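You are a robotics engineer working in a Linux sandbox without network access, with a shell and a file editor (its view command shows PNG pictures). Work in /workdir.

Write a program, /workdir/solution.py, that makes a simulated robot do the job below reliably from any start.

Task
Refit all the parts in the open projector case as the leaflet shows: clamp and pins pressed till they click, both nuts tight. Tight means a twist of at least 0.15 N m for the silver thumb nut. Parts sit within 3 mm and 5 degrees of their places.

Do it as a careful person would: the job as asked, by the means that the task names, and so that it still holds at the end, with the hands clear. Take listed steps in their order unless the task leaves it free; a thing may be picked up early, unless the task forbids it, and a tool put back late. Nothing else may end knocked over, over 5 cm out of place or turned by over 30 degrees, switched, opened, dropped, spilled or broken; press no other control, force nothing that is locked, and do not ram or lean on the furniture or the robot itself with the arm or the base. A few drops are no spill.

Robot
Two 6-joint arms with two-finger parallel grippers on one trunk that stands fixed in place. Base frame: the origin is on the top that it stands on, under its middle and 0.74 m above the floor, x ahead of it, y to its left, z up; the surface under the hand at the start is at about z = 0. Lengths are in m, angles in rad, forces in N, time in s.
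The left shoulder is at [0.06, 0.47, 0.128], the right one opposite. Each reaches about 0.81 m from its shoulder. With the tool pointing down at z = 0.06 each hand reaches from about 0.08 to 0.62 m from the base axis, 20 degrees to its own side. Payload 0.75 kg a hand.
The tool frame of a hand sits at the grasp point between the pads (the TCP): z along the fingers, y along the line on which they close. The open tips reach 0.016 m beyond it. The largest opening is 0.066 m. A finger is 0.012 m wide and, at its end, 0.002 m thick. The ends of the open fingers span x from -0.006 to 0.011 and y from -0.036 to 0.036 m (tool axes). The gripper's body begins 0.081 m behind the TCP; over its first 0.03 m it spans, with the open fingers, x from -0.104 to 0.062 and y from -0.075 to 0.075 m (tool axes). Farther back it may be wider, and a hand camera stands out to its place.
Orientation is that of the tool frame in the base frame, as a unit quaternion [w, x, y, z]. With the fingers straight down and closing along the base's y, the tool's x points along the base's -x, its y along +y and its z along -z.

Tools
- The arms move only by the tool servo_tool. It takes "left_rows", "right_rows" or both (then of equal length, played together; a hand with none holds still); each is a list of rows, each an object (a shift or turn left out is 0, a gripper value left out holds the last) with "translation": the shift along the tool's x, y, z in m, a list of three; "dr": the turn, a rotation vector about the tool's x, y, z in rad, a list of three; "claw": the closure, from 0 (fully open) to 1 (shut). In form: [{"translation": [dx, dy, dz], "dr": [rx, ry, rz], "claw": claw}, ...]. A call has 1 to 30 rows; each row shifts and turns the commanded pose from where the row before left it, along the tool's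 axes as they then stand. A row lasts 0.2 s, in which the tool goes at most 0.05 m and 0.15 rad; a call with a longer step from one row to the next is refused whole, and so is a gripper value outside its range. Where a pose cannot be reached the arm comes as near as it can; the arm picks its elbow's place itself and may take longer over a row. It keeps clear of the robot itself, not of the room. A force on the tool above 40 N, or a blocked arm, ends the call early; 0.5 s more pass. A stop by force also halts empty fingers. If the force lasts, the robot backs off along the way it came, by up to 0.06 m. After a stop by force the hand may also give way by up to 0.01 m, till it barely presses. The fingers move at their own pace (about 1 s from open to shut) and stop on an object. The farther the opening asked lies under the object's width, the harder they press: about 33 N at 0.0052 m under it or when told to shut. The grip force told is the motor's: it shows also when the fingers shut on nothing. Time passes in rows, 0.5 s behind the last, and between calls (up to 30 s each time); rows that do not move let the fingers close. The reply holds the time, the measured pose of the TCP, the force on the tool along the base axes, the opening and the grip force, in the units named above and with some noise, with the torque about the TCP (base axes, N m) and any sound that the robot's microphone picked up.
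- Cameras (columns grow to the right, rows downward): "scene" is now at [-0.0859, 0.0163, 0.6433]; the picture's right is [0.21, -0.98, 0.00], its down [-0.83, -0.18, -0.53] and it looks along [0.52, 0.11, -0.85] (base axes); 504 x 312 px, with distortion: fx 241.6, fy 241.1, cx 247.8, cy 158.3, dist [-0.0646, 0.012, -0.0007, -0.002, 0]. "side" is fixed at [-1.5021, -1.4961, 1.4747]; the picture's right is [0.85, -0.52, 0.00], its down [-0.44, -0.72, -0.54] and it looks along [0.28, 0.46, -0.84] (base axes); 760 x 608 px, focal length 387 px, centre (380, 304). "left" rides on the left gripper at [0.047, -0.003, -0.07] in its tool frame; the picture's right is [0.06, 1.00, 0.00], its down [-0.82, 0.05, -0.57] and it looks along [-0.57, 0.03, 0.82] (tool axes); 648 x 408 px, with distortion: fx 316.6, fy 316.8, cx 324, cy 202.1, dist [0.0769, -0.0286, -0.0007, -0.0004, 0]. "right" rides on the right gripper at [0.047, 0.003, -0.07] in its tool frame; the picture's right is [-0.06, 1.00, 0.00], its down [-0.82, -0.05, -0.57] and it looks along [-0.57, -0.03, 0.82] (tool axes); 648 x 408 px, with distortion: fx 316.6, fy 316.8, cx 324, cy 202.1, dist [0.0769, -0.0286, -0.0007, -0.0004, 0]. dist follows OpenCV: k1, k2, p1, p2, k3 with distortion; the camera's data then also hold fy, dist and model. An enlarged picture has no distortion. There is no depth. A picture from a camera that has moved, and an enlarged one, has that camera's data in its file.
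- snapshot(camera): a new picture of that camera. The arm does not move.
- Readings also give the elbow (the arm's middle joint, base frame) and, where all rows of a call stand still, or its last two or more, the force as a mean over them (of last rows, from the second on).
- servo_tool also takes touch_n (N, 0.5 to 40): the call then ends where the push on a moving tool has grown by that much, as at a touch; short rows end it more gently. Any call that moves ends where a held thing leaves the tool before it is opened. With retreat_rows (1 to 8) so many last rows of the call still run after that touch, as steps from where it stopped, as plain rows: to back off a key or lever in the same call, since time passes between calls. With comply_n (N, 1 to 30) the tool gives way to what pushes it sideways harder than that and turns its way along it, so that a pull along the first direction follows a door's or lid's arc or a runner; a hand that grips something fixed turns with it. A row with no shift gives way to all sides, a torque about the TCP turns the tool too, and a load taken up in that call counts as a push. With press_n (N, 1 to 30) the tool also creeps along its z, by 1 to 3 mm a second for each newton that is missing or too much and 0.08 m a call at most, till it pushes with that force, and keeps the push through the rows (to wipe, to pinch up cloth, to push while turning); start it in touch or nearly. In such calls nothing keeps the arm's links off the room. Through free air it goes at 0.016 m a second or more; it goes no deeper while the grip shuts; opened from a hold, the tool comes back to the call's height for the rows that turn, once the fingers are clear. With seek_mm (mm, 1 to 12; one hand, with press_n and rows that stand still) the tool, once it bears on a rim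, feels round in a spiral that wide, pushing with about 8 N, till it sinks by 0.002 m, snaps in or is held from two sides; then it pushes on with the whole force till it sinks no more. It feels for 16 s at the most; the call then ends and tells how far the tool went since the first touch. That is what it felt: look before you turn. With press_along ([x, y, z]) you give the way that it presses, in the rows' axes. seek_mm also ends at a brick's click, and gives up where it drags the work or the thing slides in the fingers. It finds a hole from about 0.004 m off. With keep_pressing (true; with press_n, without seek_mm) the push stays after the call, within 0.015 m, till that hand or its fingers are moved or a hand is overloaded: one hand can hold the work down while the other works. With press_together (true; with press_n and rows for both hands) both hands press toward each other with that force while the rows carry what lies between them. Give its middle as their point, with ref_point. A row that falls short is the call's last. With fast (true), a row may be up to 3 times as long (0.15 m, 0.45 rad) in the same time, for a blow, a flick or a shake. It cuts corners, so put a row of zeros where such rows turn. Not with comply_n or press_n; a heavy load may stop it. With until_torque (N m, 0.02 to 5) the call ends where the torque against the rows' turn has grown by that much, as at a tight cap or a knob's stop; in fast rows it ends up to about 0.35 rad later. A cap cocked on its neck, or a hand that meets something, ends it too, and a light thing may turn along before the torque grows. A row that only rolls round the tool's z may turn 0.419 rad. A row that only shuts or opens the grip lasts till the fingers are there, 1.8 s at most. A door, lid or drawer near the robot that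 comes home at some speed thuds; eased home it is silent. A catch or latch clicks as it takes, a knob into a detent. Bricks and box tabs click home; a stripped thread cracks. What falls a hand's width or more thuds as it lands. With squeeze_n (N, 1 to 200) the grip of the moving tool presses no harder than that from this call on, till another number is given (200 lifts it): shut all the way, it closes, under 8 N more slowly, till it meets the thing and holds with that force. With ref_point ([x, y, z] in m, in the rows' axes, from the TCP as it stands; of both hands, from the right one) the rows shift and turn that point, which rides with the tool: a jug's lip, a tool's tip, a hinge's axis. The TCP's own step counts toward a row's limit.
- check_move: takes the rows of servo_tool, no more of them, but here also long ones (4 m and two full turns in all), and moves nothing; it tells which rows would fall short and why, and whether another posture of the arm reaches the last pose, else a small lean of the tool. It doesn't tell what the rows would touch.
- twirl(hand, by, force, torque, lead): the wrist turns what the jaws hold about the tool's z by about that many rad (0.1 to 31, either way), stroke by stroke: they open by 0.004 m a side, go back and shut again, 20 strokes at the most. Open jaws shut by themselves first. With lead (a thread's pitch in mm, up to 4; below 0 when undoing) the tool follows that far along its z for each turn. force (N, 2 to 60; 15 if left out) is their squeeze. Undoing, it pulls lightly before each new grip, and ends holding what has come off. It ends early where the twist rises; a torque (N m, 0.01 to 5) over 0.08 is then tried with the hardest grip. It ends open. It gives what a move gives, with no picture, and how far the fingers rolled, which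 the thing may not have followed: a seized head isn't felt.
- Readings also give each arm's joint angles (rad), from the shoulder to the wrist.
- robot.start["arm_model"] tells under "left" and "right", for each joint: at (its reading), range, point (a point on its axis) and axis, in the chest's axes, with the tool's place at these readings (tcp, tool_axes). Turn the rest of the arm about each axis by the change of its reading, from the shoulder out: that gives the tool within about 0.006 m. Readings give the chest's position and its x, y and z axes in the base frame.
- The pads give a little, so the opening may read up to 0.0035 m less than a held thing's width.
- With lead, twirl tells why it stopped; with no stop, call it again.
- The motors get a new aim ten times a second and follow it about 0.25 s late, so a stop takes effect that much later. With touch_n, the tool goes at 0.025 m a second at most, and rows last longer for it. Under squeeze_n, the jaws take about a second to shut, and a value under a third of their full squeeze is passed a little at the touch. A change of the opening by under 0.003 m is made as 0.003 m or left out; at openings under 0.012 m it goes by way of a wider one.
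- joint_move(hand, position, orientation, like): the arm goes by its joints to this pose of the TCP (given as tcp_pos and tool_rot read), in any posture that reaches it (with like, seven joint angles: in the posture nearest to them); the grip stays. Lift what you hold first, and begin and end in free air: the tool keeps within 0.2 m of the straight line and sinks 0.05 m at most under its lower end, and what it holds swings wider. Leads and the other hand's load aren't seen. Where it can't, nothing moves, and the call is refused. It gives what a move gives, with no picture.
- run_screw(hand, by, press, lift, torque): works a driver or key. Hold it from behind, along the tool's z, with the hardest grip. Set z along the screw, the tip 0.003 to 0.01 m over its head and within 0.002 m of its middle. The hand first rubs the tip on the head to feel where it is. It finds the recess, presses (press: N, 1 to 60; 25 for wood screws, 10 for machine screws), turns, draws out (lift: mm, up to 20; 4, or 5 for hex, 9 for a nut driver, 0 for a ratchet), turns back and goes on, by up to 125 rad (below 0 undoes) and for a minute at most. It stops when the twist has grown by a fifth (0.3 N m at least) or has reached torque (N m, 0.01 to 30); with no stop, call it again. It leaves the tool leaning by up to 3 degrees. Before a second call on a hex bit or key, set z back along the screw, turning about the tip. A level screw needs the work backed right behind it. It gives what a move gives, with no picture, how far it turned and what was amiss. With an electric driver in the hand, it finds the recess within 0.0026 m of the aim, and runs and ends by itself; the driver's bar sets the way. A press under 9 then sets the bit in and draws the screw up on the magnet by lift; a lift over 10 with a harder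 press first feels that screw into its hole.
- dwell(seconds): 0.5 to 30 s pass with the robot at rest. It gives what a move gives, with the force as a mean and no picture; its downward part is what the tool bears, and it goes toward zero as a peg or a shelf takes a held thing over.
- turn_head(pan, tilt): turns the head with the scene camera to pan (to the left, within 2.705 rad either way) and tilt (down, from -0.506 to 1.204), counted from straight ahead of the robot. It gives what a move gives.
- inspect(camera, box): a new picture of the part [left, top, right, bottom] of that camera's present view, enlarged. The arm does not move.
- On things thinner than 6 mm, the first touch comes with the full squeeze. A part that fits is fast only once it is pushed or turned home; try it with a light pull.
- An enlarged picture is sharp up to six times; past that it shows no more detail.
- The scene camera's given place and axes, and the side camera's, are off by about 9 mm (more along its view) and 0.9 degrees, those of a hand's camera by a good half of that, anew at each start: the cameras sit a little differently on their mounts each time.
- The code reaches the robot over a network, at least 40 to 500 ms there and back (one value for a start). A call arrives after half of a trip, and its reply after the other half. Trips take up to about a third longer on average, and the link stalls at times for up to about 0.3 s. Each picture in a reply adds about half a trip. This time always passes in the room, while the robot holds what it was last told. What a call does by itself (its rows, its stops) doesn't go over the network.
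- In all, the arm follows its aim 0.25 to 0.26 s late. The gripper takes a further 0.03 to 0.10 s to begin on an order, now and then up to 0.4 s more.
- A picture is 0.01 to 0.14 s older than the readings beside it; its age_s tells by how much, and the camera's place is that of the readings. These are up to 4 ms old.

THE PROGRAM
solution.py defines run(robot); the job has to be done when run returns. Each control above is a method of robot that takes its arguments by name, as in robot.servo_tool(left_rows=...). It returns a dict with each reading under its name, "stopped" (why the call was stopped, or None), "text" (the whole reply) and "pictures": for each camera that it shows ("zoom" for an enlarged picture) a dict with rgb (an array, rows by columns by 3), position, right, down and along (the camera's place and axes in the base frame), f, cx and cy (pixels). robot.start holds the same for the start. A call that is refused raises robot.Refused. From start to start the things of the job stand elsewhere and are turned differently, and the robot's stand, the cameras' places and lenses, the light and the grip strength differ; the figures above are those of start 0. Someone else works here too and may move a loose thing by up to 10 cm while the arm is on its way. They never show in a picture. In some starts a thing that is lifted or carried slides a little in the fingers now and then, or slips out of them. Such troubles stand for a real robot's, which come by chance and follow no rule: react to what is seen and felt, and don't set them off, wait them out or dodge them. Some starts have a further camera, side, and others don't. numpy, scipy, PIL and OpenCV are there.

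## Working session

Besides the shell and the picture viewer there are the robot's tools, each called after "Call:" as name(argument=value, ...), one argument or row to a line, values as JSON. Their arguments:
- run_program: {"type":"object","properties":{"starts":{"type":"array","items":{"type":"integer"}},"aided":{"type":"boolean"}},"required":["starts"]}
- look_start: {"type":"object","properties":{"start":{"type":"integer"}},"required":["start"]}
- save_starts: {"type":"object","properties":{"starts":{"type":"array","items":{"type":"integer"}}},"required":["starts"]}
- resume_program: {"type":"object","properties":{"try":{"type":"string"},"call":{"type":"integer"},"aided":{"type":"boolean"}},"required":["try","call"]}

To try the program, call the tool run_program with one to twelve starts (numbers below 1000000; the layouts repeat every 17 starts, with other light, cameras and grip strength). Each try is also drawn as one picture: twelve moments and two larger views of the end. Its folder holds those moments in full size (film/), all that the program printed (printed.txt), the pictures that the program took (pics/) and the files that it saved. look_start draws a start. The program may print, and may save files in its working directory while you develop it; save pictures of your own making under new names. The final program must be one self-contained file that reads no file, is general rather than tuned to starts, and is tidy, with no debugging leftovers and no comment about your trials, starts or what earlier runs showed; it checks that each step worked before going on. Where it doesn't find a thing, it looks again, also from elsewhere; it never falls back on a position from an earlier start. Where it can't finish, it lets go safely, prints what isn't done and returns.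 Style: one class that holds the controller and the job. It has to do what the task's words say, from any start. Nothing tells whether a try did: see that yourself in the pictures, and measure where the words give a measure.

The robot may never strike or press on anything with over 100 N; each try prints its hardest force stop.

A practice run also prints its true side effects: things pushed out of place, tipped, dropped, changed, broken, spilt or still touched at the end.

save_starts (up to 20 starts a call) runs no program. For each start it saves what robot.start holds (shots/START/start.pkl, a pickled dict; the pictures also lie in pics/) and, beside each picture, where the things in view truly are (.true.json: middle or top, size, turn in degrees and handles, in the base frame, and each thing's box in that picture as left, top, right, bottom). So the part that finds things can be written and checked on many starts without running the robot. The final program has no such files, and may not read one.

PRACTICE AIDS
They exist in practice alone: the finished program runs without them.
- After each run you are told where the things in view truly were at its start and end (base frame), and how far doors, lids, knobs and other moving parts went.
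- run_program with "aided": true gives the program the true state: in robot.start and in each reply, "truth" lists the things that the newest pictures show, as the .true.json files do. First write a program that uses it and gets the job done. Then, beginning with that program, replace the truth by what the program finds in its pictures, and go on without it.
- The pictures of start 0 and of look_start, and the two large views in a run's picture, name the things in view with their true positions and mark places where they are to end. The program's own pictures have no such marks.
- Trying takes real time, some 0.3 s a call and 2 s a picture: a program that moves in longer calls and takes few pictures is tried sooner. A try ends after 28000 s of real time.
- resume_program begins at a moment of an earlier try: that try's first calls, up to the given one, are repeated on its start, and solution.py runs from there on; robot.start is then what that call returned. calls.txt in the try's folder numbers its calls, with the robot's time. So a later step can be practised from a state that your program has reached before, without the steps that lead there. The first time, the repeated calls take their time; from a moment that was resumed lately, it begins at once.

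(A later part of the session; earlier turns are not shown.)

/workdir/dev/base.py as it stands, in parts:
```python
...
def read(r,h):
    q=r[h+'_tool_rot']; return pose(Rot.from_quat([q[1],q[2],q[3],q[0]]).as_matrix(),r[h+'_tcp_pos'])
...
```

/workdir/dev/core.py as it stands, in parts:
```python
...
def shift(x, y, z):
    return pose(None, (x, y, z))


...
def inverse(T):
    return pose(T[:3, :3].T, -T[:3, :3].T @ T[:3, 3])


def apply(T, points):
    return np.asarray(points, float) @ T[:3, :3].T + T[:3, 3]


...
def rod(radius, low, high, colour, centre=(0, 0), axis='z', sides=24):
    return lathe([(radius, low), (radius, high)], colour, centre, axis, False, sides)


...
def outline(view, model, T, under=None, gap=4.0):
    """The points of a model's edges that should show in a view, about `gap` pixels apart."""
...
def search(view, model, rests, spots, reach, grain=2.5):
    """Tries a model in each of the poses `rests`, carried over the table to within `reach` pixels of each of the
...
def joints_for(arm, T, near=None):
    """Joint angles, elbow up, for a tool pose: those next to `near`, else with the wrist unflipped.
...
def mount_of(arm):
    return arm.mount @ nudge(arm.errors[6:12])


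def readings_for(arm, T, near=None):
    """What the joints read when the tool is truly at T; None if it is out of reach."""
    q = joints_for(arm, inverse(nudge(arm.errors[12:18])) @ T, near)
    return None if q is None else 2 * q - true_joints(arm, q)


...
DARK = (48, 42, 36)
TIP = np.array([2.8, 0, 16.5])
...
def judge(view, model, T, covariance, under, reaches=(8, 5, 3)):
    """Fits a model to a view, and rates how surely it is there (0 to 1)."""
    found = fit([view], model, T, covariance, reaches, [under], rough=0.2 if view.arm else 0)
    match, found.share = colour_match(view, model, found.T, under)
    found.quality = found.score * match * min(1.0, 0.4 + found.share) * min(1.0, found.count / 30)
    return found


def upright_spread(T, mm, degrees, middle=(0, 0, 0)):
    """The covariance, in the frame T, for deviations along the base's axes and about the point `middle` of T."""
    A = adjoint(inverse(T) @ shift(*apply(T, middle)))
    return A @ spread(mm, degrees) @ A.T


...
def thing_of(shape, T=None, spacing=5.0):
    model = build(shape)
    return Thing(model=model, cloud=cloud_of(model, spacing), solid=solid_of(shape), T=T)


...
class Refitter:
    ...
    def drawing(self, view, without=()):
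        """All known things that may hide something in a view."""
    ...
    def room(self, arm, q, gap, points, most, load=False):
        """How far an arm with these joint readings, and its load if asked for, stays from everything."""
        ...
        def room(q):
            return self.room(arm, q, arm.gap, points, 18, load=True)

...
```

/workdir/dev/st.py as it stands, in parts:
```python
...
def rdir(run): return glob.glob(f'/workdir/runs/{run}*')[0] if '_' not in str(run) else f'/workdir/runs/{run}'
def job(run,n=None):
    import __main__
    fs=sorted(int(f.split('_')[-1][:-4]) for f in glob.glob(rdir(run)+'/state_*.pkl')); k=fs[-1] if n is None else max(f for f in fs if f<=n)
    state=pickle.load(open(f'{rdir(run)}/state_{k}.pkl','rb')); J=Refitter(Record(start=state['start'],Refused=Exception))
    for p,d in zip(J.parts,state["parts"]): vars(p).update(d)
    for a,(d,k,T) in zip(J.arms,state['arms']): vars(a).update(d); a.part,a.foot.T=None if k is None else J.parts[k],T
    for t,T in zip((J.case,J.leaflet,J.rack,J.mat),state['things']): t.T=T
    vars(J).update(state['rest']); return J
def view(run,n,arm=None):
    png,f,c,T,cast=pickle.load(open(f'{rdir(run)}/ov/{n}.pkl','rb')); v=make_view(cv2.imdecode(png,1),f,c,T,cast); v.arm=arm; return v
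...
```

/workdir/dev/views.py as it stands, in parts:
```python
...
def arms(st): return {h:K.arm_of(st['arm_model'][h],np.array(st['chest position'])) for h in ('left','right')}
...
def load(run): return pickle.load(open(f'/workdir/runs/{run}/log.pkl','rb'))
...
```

```bash
cd /workdir/dev; cat st.py; cat > t52.py <<'E'
import pickle,re,collections
from st import *
np.set_printoptions(precision=1,suppress=True,linewidth=200)
out,model,chest=pickle.load(open('/workdir/runs/025_start7/probe.pkl','rb'))
j=job('023_start7',871)
for a in j.arms:
    a.errors[:]=0; a.foot.T=shift(*a.shoulder[:2],0); a.part=None
base=np.concatenate([apply(t.T,t.cloud) for t in j.fixtures])
for R,H in ((0,0),(44,130),(50,130),(50,170),(56,170)):
    pts=np.r_[base,thing_of(rod(R,0,H,DARK,sides=12),spacing=10).cloud] if R else base
    ok=[];bad=[]
    for h,Ts,t in out:
        arm=j.arms[h=='right']
        m=re.search(r'\(row (\d+): the arm would meet the robot',t)
        k=int(m.group(1))-1 if m else len(Ts)-1
        if not m and 'every' not in t: continue
        q=joints_for(arm,Ts[k]); 
        if q is None: continue
        r=j.room(arm,q,40,pts.astype(np.float32),30)
        (bad if m else ok).append((r,*Ts[k][:3,3]))
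    ok=np.array(ok);bad=np.array(sorted(bad)[::-1])
    print(R,H,'ok kept',(ok[:,0]>1.5).mean(),'bad kept',(bad[:,0]>1.5).sum(),'of',len(bad)); print(bad[bad[:,0]>-3][:7])
E
python t52.py
```

```text
import pickle,glob,sys
import core
from core import *
np.set_printoptions(precision=1,suppress=True,linewidth=200)
def rdir(run): return glob.glob(f'/workdir/runs/{run}*')[0] if '_' not in str(run) else f'/workdir/runs/{run}'
def job(run,n=None):
    import __main__
    fs=sorted(int(f.split('_')[-1][:-4]) for f in glob.glob(rdir(run)+'/state_*.pkl')); k=fs[-1] if n is None else max(f for f in fs if f<=n)
    state=pickle.load(open(f'{rdir(run)}/state_{k}.pkl','rb')); J=Refitter(Record(start=state['start'],Refused=Exception))
    for p,d in zip(J.parts,state["parts"]): vars(p).update(d)
    for a,(d,k,T) in zip(J.arms,state['arms']): vars(a).update(d); a.part,a.foot.T=None if k is None else J.parts[k],T
    for t,T in zip((J.case,J.leaflet,J.rack,J.mat),state['things']): t.T=T
    vars(J).update(state['rest']); return J
def view(run,n,arm=None):
    png,f,c,T,cast=pickle.load(open(f'{rdir(run)}/ov/{n}.pkl','rb')); v=make_view(cv2.imdecode(png,1),f,c,T,cast); v.arm=arm; return v
def brief(T):
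    s=step_of(T); return '%s %s'%(s[:3],np.degrees(s[3:]))
0 0 ok kept 0.9331550802139037 bad kept 28 of 64
[[  18.8   52.3  -33.3   71.4]
 [  13.9   73.3  -80.2   28.2]
 [  12.7  162.1   71.7   36.9]
 [  12.5   88.6  -25.5   34.1]
 [  11.6  135.5  176.9   34.8]
 [  11.2  119.4  -37.4   31. ]
 [  10.1  158.3 -307.4   75. ]]
44 130 ok kept 0.8663101604278075 bad kept 5 of 64
[[  10.1  158.3 -307.4   75. ]
 [   4.8  180.5 -322.6   72.5]
 [   4.   191.3 -307.1   24.5]
 [   4.   109.6   50.    76.7]
 [   2.6   99.4   29.8   53.2]
 [   1.4   89.3   77.2   75.2]
 [   1.4   52.3  -33.3   71.4]]
50 130 ok kept 0.8475935828877005 bad kept 5 of 64
[[  10.1  158.3 -307.4   75. ]
 [   4.8  180.5 -322.6   72.5]
 [   4.   191.3 -307.1   24.5]
 [   4.   109.6   50.    76.7]
 [   2.6   99.4   29.8   53.2]
 [   1.4   89.3   77.2   75.2]
 [   0.4  128.3  -43.3   91.9]]
50 170 ok kept 0.7566844919786097 bad kept 3 of 64
[[  10.1  158.3 -307.4   75. ]
 [   4.8  180.5 -322.6   72.5]
 [   4.   191.3 -307.1   24.5]
 [  -2.1  142.9  321.9   97.1]
 [  -2.3  141.6  -23.2  197.3]
 [  -2.4   78.4   -0.6  144.5]
 [  -2.5  170.4  -31.2   15.7]]
56 170 ok kept 0.7192513368983957 bad kept 3 of 64
[[  10.1  158.3 -307.4   75. ]
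 [   4.8  180.5 -322.6   72.5]
 [   4.   191.3 -307.1   24.5]
 [  -2.1  142.9  321.9   97.1]
 [  -2.3  141.6  -23.2  197.3]
 [  -2.4   78.4   -0.6  144.5]
 [  -2.5  170.4  -31.2   15.7]]
```

```bash
cd /workdir/dev; cat >> t52.py <<'E'
print('feet')
for R,H in ((60,165),(75,165),(90,165),(75,200)):
    c=thing_of(rod(R,0,H,DARK,sides=12),spacing=10).cloud
    pts=np.r_[base,thing_of(rod(50,0,165,DARK,sides=12),spacing=10).cloud,c+(60,470,0),c+(60,-470,0)]
    ok=[];bad=[]
    for h,Ts,t in out:
        arm=j.arms[h=='right']
        m=re.search(r'\(row (\d+): the arm would meet the robot',t)
        k=int(m.group(1))-1 if m else len(Ts)-1
        if not m and 'every' not in t: continue
        q=joints_for(arm,Ts[k]); 
        if q is None: continue
        r=j.room(arm,q,40,pts.astype(np.float32),30)
        (bad if m else ok).append((r,*Ts[k][:3,3],*q))
    ok=np.array(ok);bad=np.array(sorted(tuple(b) for b in bad)[::-1])
    print(R,H,'ok kept',(ok[:,0]>1.5).mean(),'bad kept',(bad[:,0]>1.5).sum(),'of',len(bad)); print(bad[bad[:,0]>-2][:4])
print(ok[ok[:,6]>2.3][:,[0,1,2,3,5,6,8]])
E
python t52.py | sed -n '/feet/,$p'
```

```text
feet
60 165 ok kept 0.0 bad kept 0 of 64
[[ -0.4  52.3 -33.3  71.4   1.4   0.6   1.3   0.5   1.6  -1.8]]
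75 165 ok kept 0.0 bad kept 0 of 64
[[ -0.4  52.3 -33.3  71.4   1.4   0.6   1.3   0.5   1.6  -1.8]]
90 165 ok kept 0.0 bad kept 0 of 64
[[ -0.4  52.3 -33.3  71.4   1.4   0.6   1.3   0.5   1.6  -1.8]]
75 200 ok kept 0.0 bad kept 0 of 64
[[ -0.4  52.3 -33.3  71.4   1.4   0.6   1.3   0.5   1.6  -1.8]]
[[  -2.4  116.1  300.   105.    -0.7    2.7    1.1]
 [ -11.8  183.5  212.8  101.2   -0.4    2.6    0.7]
 [ -10.5   59.9  225.3   75.4   -0.1    2.5    1.2]
 [ -13.1  144.   303.    80.2   -0.3    2.5    1.2]
 [ -10.4  196.5  182.    68.7   -0.2    2.7    0.4]
 [ -11.   125.9  208.2   24.3   -0.     2.3    0.9]
 [ -13.3  181.3  291.5   59.8   -0.1    2.3    1.2]
 [ -11.2  171.4  268.9  104.2   -0.3    2.3    1.1]
 [  -9.5   61.1  275.    28.     0.     2.5    1.1]
 [ -10.1  103.7  219.1  115.4   -0.5    2.6    0.9]
 [  -9.4  180.9  303.8   16.5    0.1    2.6    1.1]
 [ -10.3  193.4  257.2  190.    -0.4    2.3    1.4]
 [ -12.1   87.   181.6  183.8   -0.6    2.5    0.9]
 [  -9.    61.1   93.7  118.8   -0.1    2.3    0.6]
 [  -9.8   83.4  269.6  158.4   -0.4    2.5    1.5]
 [  -9.4  123.7  235.2  138.7   -0.4    2.3    1.1]
 [ -12.5  186.   136.9   78.4   -0.     2.3    0.7]
 [ -13.4   62.5  319.3   28.4    0.1    2.4    1.3]
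 [ -11.8  110.3  259.3  114.6   -0.2    2.5    1.4]
 [ -11.3   71.3   69.3   87.1    0.     2.4    0.5]
 [ -10.7   96.2  257.8  138.5   -0.4    2.4    1.4]
 [ -11.8   56.3 -272.8  152.6   -0.8    2.7    1.2]
 [ -10.2  150.8 -252.6  158.4   -0.5    2.4    1.3]
 [ -10.8   68.1 -225.1   37.1   -0.1    2.4    1. ]
 [  -7.1  181.8 -289.1   13.5    0.     2.4    1. ]
 [ -10.   178.3 -291.8  169.2   -0.6    2.6    1.4]
 [  -9.8  100.3 -262.2   93.2   -0.4    2.4    1.1]
 [ -12.1  129.8 -328.3  153.6   -0.5    2.3    1.6]
 [ -12.5  126.  -275.3  176.5   -0.7    2.4    1.2]
 [ -12.7   80.6 -307.2  113.7   -0.2    2.3    1.5]
 [ -12.5  112.7 -216.7   41.2   -0.1    2.4    0.8]
 [ -10.8  103.7 -201.5   37.    -0.2    2.5    0.7]
 [ -11.4  100.9 -306.3  121.2   -0.6    2.5    1.3]
 [ -10.5   56.4 -273.8  101.4   -0.9    2.8    0.7]
 [ -13.3  172.6 -252.4   53.6   -0.2    2.5    0.9]
 [ -12.   147.1 -273.2  111.1   -0.5    2.4    1.1]
 [ -10.7  177.4 -271.1  108.2   -0.6    2.7    0.9]
 [ -10.7   54.8 -262.    25.9    0.1    2.7    1.1]
 [  -9.7  148.  -279.6  126.2   -0.6    2.7    1.2]]
```

```bash
cd /workdir/dev; python t52.py | sed -n '1,/feet/p' >/dev/null; python - <<'E'
import re
s=open('t52.py').read().split("print('feet')")[0]
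s=s.replace("((0,0),(44,130),(50,130),(50,170),(56,170))","((50,165),)").replace("(r,*Ts[k][:3,3]))","(r,*Ts[k][:3,3],*q))").replace("precision=1","precision=2")
s+="print(np.sort(ok[ok[:,0]>1.5][:,6])[-12:])\n"
open('t52.py','w').write(s)
E
python t52.py; grep -n "PLAN.*nut\|PLACED.*nut\|TROUBLE" /workdir/runs/023_start{1,2,4,5}/trace.txt | grep -i nut | cut -d/ -f4- | cut -c1-130; grep -n "def nut_shape" -A10 scenery.py
```

```text
50 165 ok kept 0.7780748663101604 bad kept 3 of 64
[[  10.11  158.3  -307.44   74.96    1.87   -0.5     2.82   -0.94    1.08   -0.71]
 [   4.79  180.5  -322.6    72.47    1.86   -0.35    2.84   -1.03    1.17    0.43]
 [   4.02  191.34 -307.15   24.48    0.55   -0.34    2.75    0.66    0.62    0.63]
 [  -0.35   52.25  -33.32   71.35    1.38    0.61    1.33    0.47    1.63   -1.82]
 [  -2.08  142.94  321.86   97.12    0.17   -0.55    2.73    0.76    1.29    2.68]
 [  -2.28  141.62  -23.2   197.3     1.68    0.28    1.51   -0.83    1.18   -1.13]
 [  -2.39   78.4    -0.62  144.47    1.54    0.32    1.42   -0.02    1.29   -1.34]]
[2.52 2.53 2.54 2.59 2.59 2.61 2.66 2.67 2.69 2.69 2.7  2.82]
023_start1/trace.txt:1364:1002 1464 PLAN first nut ('pick_up', 'left', 'cost 2.0', 'tilt 22', 'gap', 39.4) 2s
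023_start1/trace.txt:1385:1017 1484 PLAN first nut ('put_down', 'left', 'cost 4.4', 'tilt 23', 'gap', 31.4) 2s
023_start1/trace.txt:1397:1026 1497 PLAN first nut ('pick_up', 'left', 'cost 1.2', 'tilt 0', 'gap', 39.4) 1s
023_start1/trace.txt:1418:1041 1515 PLAN first nut ('fit_in', 'left', 'cost 1.4', 'tilt 1', 'gap', 31.4) 0s
023_start1/trace.txt:1587:1178 1714 PLACED first nut True [1, 0, 0]
023_start1/trace.txt:1590:1179 1714 PLAN second nut ('pick_up', 'right', 'cost 1.3', 'tilt 0', 'gap', 39.4) 3s
023_start1/trace.txt:1617:1198 1740 PLAN second nut ('put_down', 'right', 'cost 3.6', 'tilt 0', 'gap', 31.4) 2s
023_start1/trace.txt:1629:1207 1753 PLAN second nut ('pick_up', 'left', 'cost 1.2', 'tilt 0', 'gap', 39.4) 1s
023_start1/trace.txt:1649:1222 1776 PLAN second nut ('fit_in', 'left', 'cost 1.6', 'tilt 0', 'gap', 31.4) 0s
023_start1/trace.txt:1891:1415 2030 PLACED second nut True [1, 0, 0]
023_start2/trace.txt:2659:1745 2385 PLAN first nut ('pick_up', 'left', 'cost 1.3', 'tilt 0', 'gap', 39.4) 1s
023_start2/trace.txt:2682:1761 2405 PLAN first nut ('fit_in', 'left', 'cost 1.5', 'tilt 0', 'gap', 31.4) 0s
023_start2/trace.txt:2855:1903 2610 PLACED first nut True [1, 0, 0]
023_start2/trace.txt:2858:1904 2610 PLAN second nut ('pick_up', 'right', 'cost 1.3', 'tilt 0', 'gap', 39.4) 2s
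023_start2/trace.txt:2879:1920 2633 PLAN second nut ('put_down', 'right', 'cost 3.5', 'tilt 0', 'gap', 31.4) 1s
023_start2/trace.txt:2891:1929 2646 PLAN second nut ('pick_up', 'left', 'cost 1.2', 'tilt 0', 'gap', 39.4) 1s
023_start2/trace.txt:2909:1943 2668 PLAN second nut ('fit_in', 'left', 'cost 1.4', 'tilt 0', 'gap', 31.4) 0s
023_start2/trace.txt:3032:2037 2832 TROUBLE the fingers did not get the second nut
023_start2/trace.txt:3041:2059 2840 PLAN second nut ('pick_up', 'right', 'cost 4.7', 'tilt 45', 'gap', 39.4) 2s
023_start2/trace.txt:3052:2066 2859 TROUBLE the second nut is not where it was
023_start2/trace.txt:3059:2087 2866 PLAN second nut None 2s
023_start2/trace.txt:3060:2087 2866 TROUBLE there is no way to bring the second nut to its place
023_start2/trace.txt:3066:2107 2879 PLAN second nut None 3s
023_start2/trace.txt:3067:2107 2879 TROUBLE there is no way to bring the second nut to its place
023_start2/trace.txt:3073:2127 2891 PLAN second nut None 3s
023_start2/trace.txt:3074:2127 2891 TROUBLE there is no way to bring the second nut to its place
023_start2/trace.txt:3080:2147 2904 PLAN second nut None 2s
023_start2/trace.txt:3081:2147 2904 TROUBLE there is no way to bring the second nut to its place
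023_start2/trace.txt:3087:2167 2917 PLAN second nut ('pick_up', 'right', 'cost 4.8', 'tilt 44', 'gap', 39.4) 2s
023_start2/trace.txt:3096:2173 2936 TROUBLE the second nut is not where it was
023_start2/trace.txt:3103:2194 2942 PLAN second nut None 2s
023_start2/trace.txt:3104:2194 2942 TROUBLE there is no way to bring the second nut to its place
023_start4/trace.txt:1410:1026 1547 PLAN first nut ('pick_up', 'left', 'cost 1.5', 'tilt 0', 'gap', 39.4) 1s
023_start4/trace.txt:1427:1039 1566 PLAN first nut ('fit_in', 'left', 'cost 2.2', 'tilt 1', 'gap', 31.4) 1s
023_start4/trace.txt:1567:1157 1751 PLACED first nut True [1, 0, 0]
023_start4/trace.txt:1569:1158 1751 PLAN second nut ('pick_up', 'left', 'cost 1.3', 'tilt 0', 'gap', 39.4) 1s
023_start4/trace.txt:1587:1172 1772 PLAN second nut ('fit_in', 'left', 'cost 1.4', 'tilt 0', 'gap', 31.4) 0s
023_start4/trace.txt:1723:1281 1940 PLACED second nut True [1, 0, 0]
023_start5/trace.txt:2094:1384 2005 PLAN first nut ('pick_up', 'left', 'cost 1.3', 'tilt 0', 'gap', 39.4) 1s
023_start5/trace.txt:2115:1399 2026 PLAN first nut ('fit_in', 'left', 'cost 1.4', 'tilt 1', 'gap', 31.4) 0s
023_start5/trace.txt:2298:1542 2250 PLACED first nut True [1, 0, 0]
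023_start5/trace.txt:2300:1543 2250 PLAN second nut ('pick_up', 'right', 'cost 2.0', 'tilt 23', 'gap', 39.4) 2s
023_start5/trace.txt:2334:1565 2282 PLAN second nut ('put_down', 'right', 'cost 3.3', 'tilt 23', 'gap', 31.4) 2s
023_start5/trace.txt:2346:1574 2298 PLAN second nut ('pick_up', 'left', 'cost 1.9', 'tilt 1', 'gap', 39.4) 1s
023_start5/trace.txt:2366:1589 2323 PLAN second nut ('fit_in', 'left', 'cost 1.4', 'tilt 0', 'gap', 31.4) 0s
023_start5/trace.txt:2510:1704 2522 PLACED second nut True [1, 0, 0]
156:def nut_shape():
157-    return lathe([(2.7, 0), (9.5, 0), (9.5, 6), (12.2, 6), (12.2, 15.3), (11.5, 16), (2.7, 16)], MIRROR, hollow=True, sides=32)
158-
159-
160-# ---------------------------------------------------------------- the robot
161-
162-DARK = (48, 42, 36)
163-TIP = np.array([2.8, 0, 16.5])
164-
165-
166-def finger_shape(back=-52):
```

```bash
cd /workdir/dev; export OMP_NUM_THREADS=1 OPENBLAS_NUM_THREADS=1; cat > t53.py <<'E'
from st import *
import os,re
tiles=[]
for run,a,b in (('023_start2',1943,2037),('023_start1',1222,1415),('023_start5',1589,1704),('023_start4',1039,1157)):
    J=job(run,a); part=next(p for p in J.parts if not p.done); arm=J.arms[0]; arm.part=None
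    ns=sorted(int(os.path.basename(f)[:-8]) for f in glob.glob(rdir(run)+'/ov/*case.jpg'))
    for n in [n for n in ns if a+14<n<b][::2]:
        v=view(run,n,arm); tool=v.T@inverse(mount_of(arm)); arm.q=readings_for(arm,tool); arm.gap=33.4
        place=J.case.T@part.place; part.T=shift(0,0,2)@place
        under=J.drawing(v,[part]); m=part.kind.model
        f=judge(v,m,part.T,upright_spread(part.T,3,1.5,m.middle),under,(24,14,8,5,4))
        print(run,n,'q %.2f s %.2f share %.2f'%(f.quality,f.score,f.share),(f.T-place)[:3,3],'tool',apply(tool,TIP*Z)-place[:3,3])
        im=(255*(v.rgb/255.)**0.7).astype(np.uint8)
        for u in outline(v,m,f.T,under,gap=4).uv:
            x,y=np.round(u).astype(int); im[y:y+3,x:x+3]=(0,255,0)
        tiles.append(cv2.resize(im,(400,252),interpolation=cv2.INTER_AREA))
tiles=tiles[::2][:12]; tiles+=[tiles[0]*0]*(12-len(tiles))
cv2.imwrite('/workdir/v/a.png',np.vstack([np.hstack(tiles[i:i+4]) for i in range(0,12,4)])[:,:,::-1])
E
python t53.py
```

```text
023_start2 1962 q 0.75 s 0.76 share 1.00 [ 0.2 -0.5  5.4] tool [-0.9 -1.2  5.3]
023_start2 1982 q 0.71 s 0.72 share 1.00 [-0.1 -0.5  4.2] tool [ 0.5 -0.4  8.2]
023_start2 2000 q 0.66 s 0.67 share 1.00 [-0.6  0.9  2.9] tool [-0.9  0.4  9.5]
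023_start2 2016 q 0.68 s 0.69 share 1.00 [-0.5  1.4  1.9] tool [0.3 0.2 9.3]
023_start2 2030 q 0.29 s 0.30 share 0.73 [-0.7  1.   3.5] tool [-11.2 -12.5   9.6]
023_start1 1250 q 0.80 s 0.81 share 1.00 [0.8 0.  6.4] tool [-0.3  3.7  5.7]
023_start1 1267 q 0.79 s 0.82 share 1.00 [ 0.8 -0.2  5. ] tool [0.2 0.2 9.6]
023_start1 1281 q 0.80 s 0.81 share 1.00 [-0.3  1.4  3.9] tool [0.1 0.3 9.4]
023_start1 1298 q 0.77 s 0.79 share 1.00 [-0.9  2.2  2.8] tool [-2.3 -0.2 10.6]
023_start1 1313 q 0.79 s 0.81 share 1.00 [-0.4  1.6  2.2] tool [-2.   0.5 11.2]
023_start1 1354 q 0.75 s 0.76 share 1.00 [-0.9  2.6  2.8] tool [-1.1  1.7 40. ]
023_start1 1391 q 0.80 s 0.81 share 1.00 [-1.3  2.4  1.7] tool [-1.5  2.2 10.9]
023_start5 1613 q 0.75 s 0.75 share 1.00 [0.4 0.9 5.8] tool [-1.9 -0.5  7.7]
023_start5 1629 q 0.72 s 0.72 share 1.00 [0.7 0.8 4. ] tool [-0.5 -0.9 12.1]
023_start5 1645 q 0.70 s 0.70 share 1.00 [0.5 0.3 2.5] tool [ 0.4 -1.5 11.6]
023_start5 1660 q 0.74 s 0.74 share 0.99 [ 0.6 -0.3  1.6] tool [-1.1 -1.1 10.1]
023_start5 1675 q 0.72 s 0.72 share 0.99 [ 0.6 -0.1  1.3] tool [0.2 0.8 9.6]
023_start4 1060 q 0.68 s 0.69 share 1.00 [ 0.5 -0.7  6.6] tool [-1.8 -0.1  3.5]
023_start4 1075 q 0.66 s 0.66 share 1.00 [-0.3 -0.2  5.1] tool [-0.7  1.3  9.7]
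023_start4 1090 q 0.60 s 0.60 share 1.00 [-0.2 -0.3  3.9] tool [-0.3  0.7 11.1]
023_start4 1104 q 0.65 s 0.65 share 1.00 [-0.2 -0.8  3.4] tool [-0.7  0.6 10.2]
023_start4 1119 q 0.60 s 0.60 share 0.99 [-0.2 -0.5  2.9] tool [-0.6  0.3 11.5]
```

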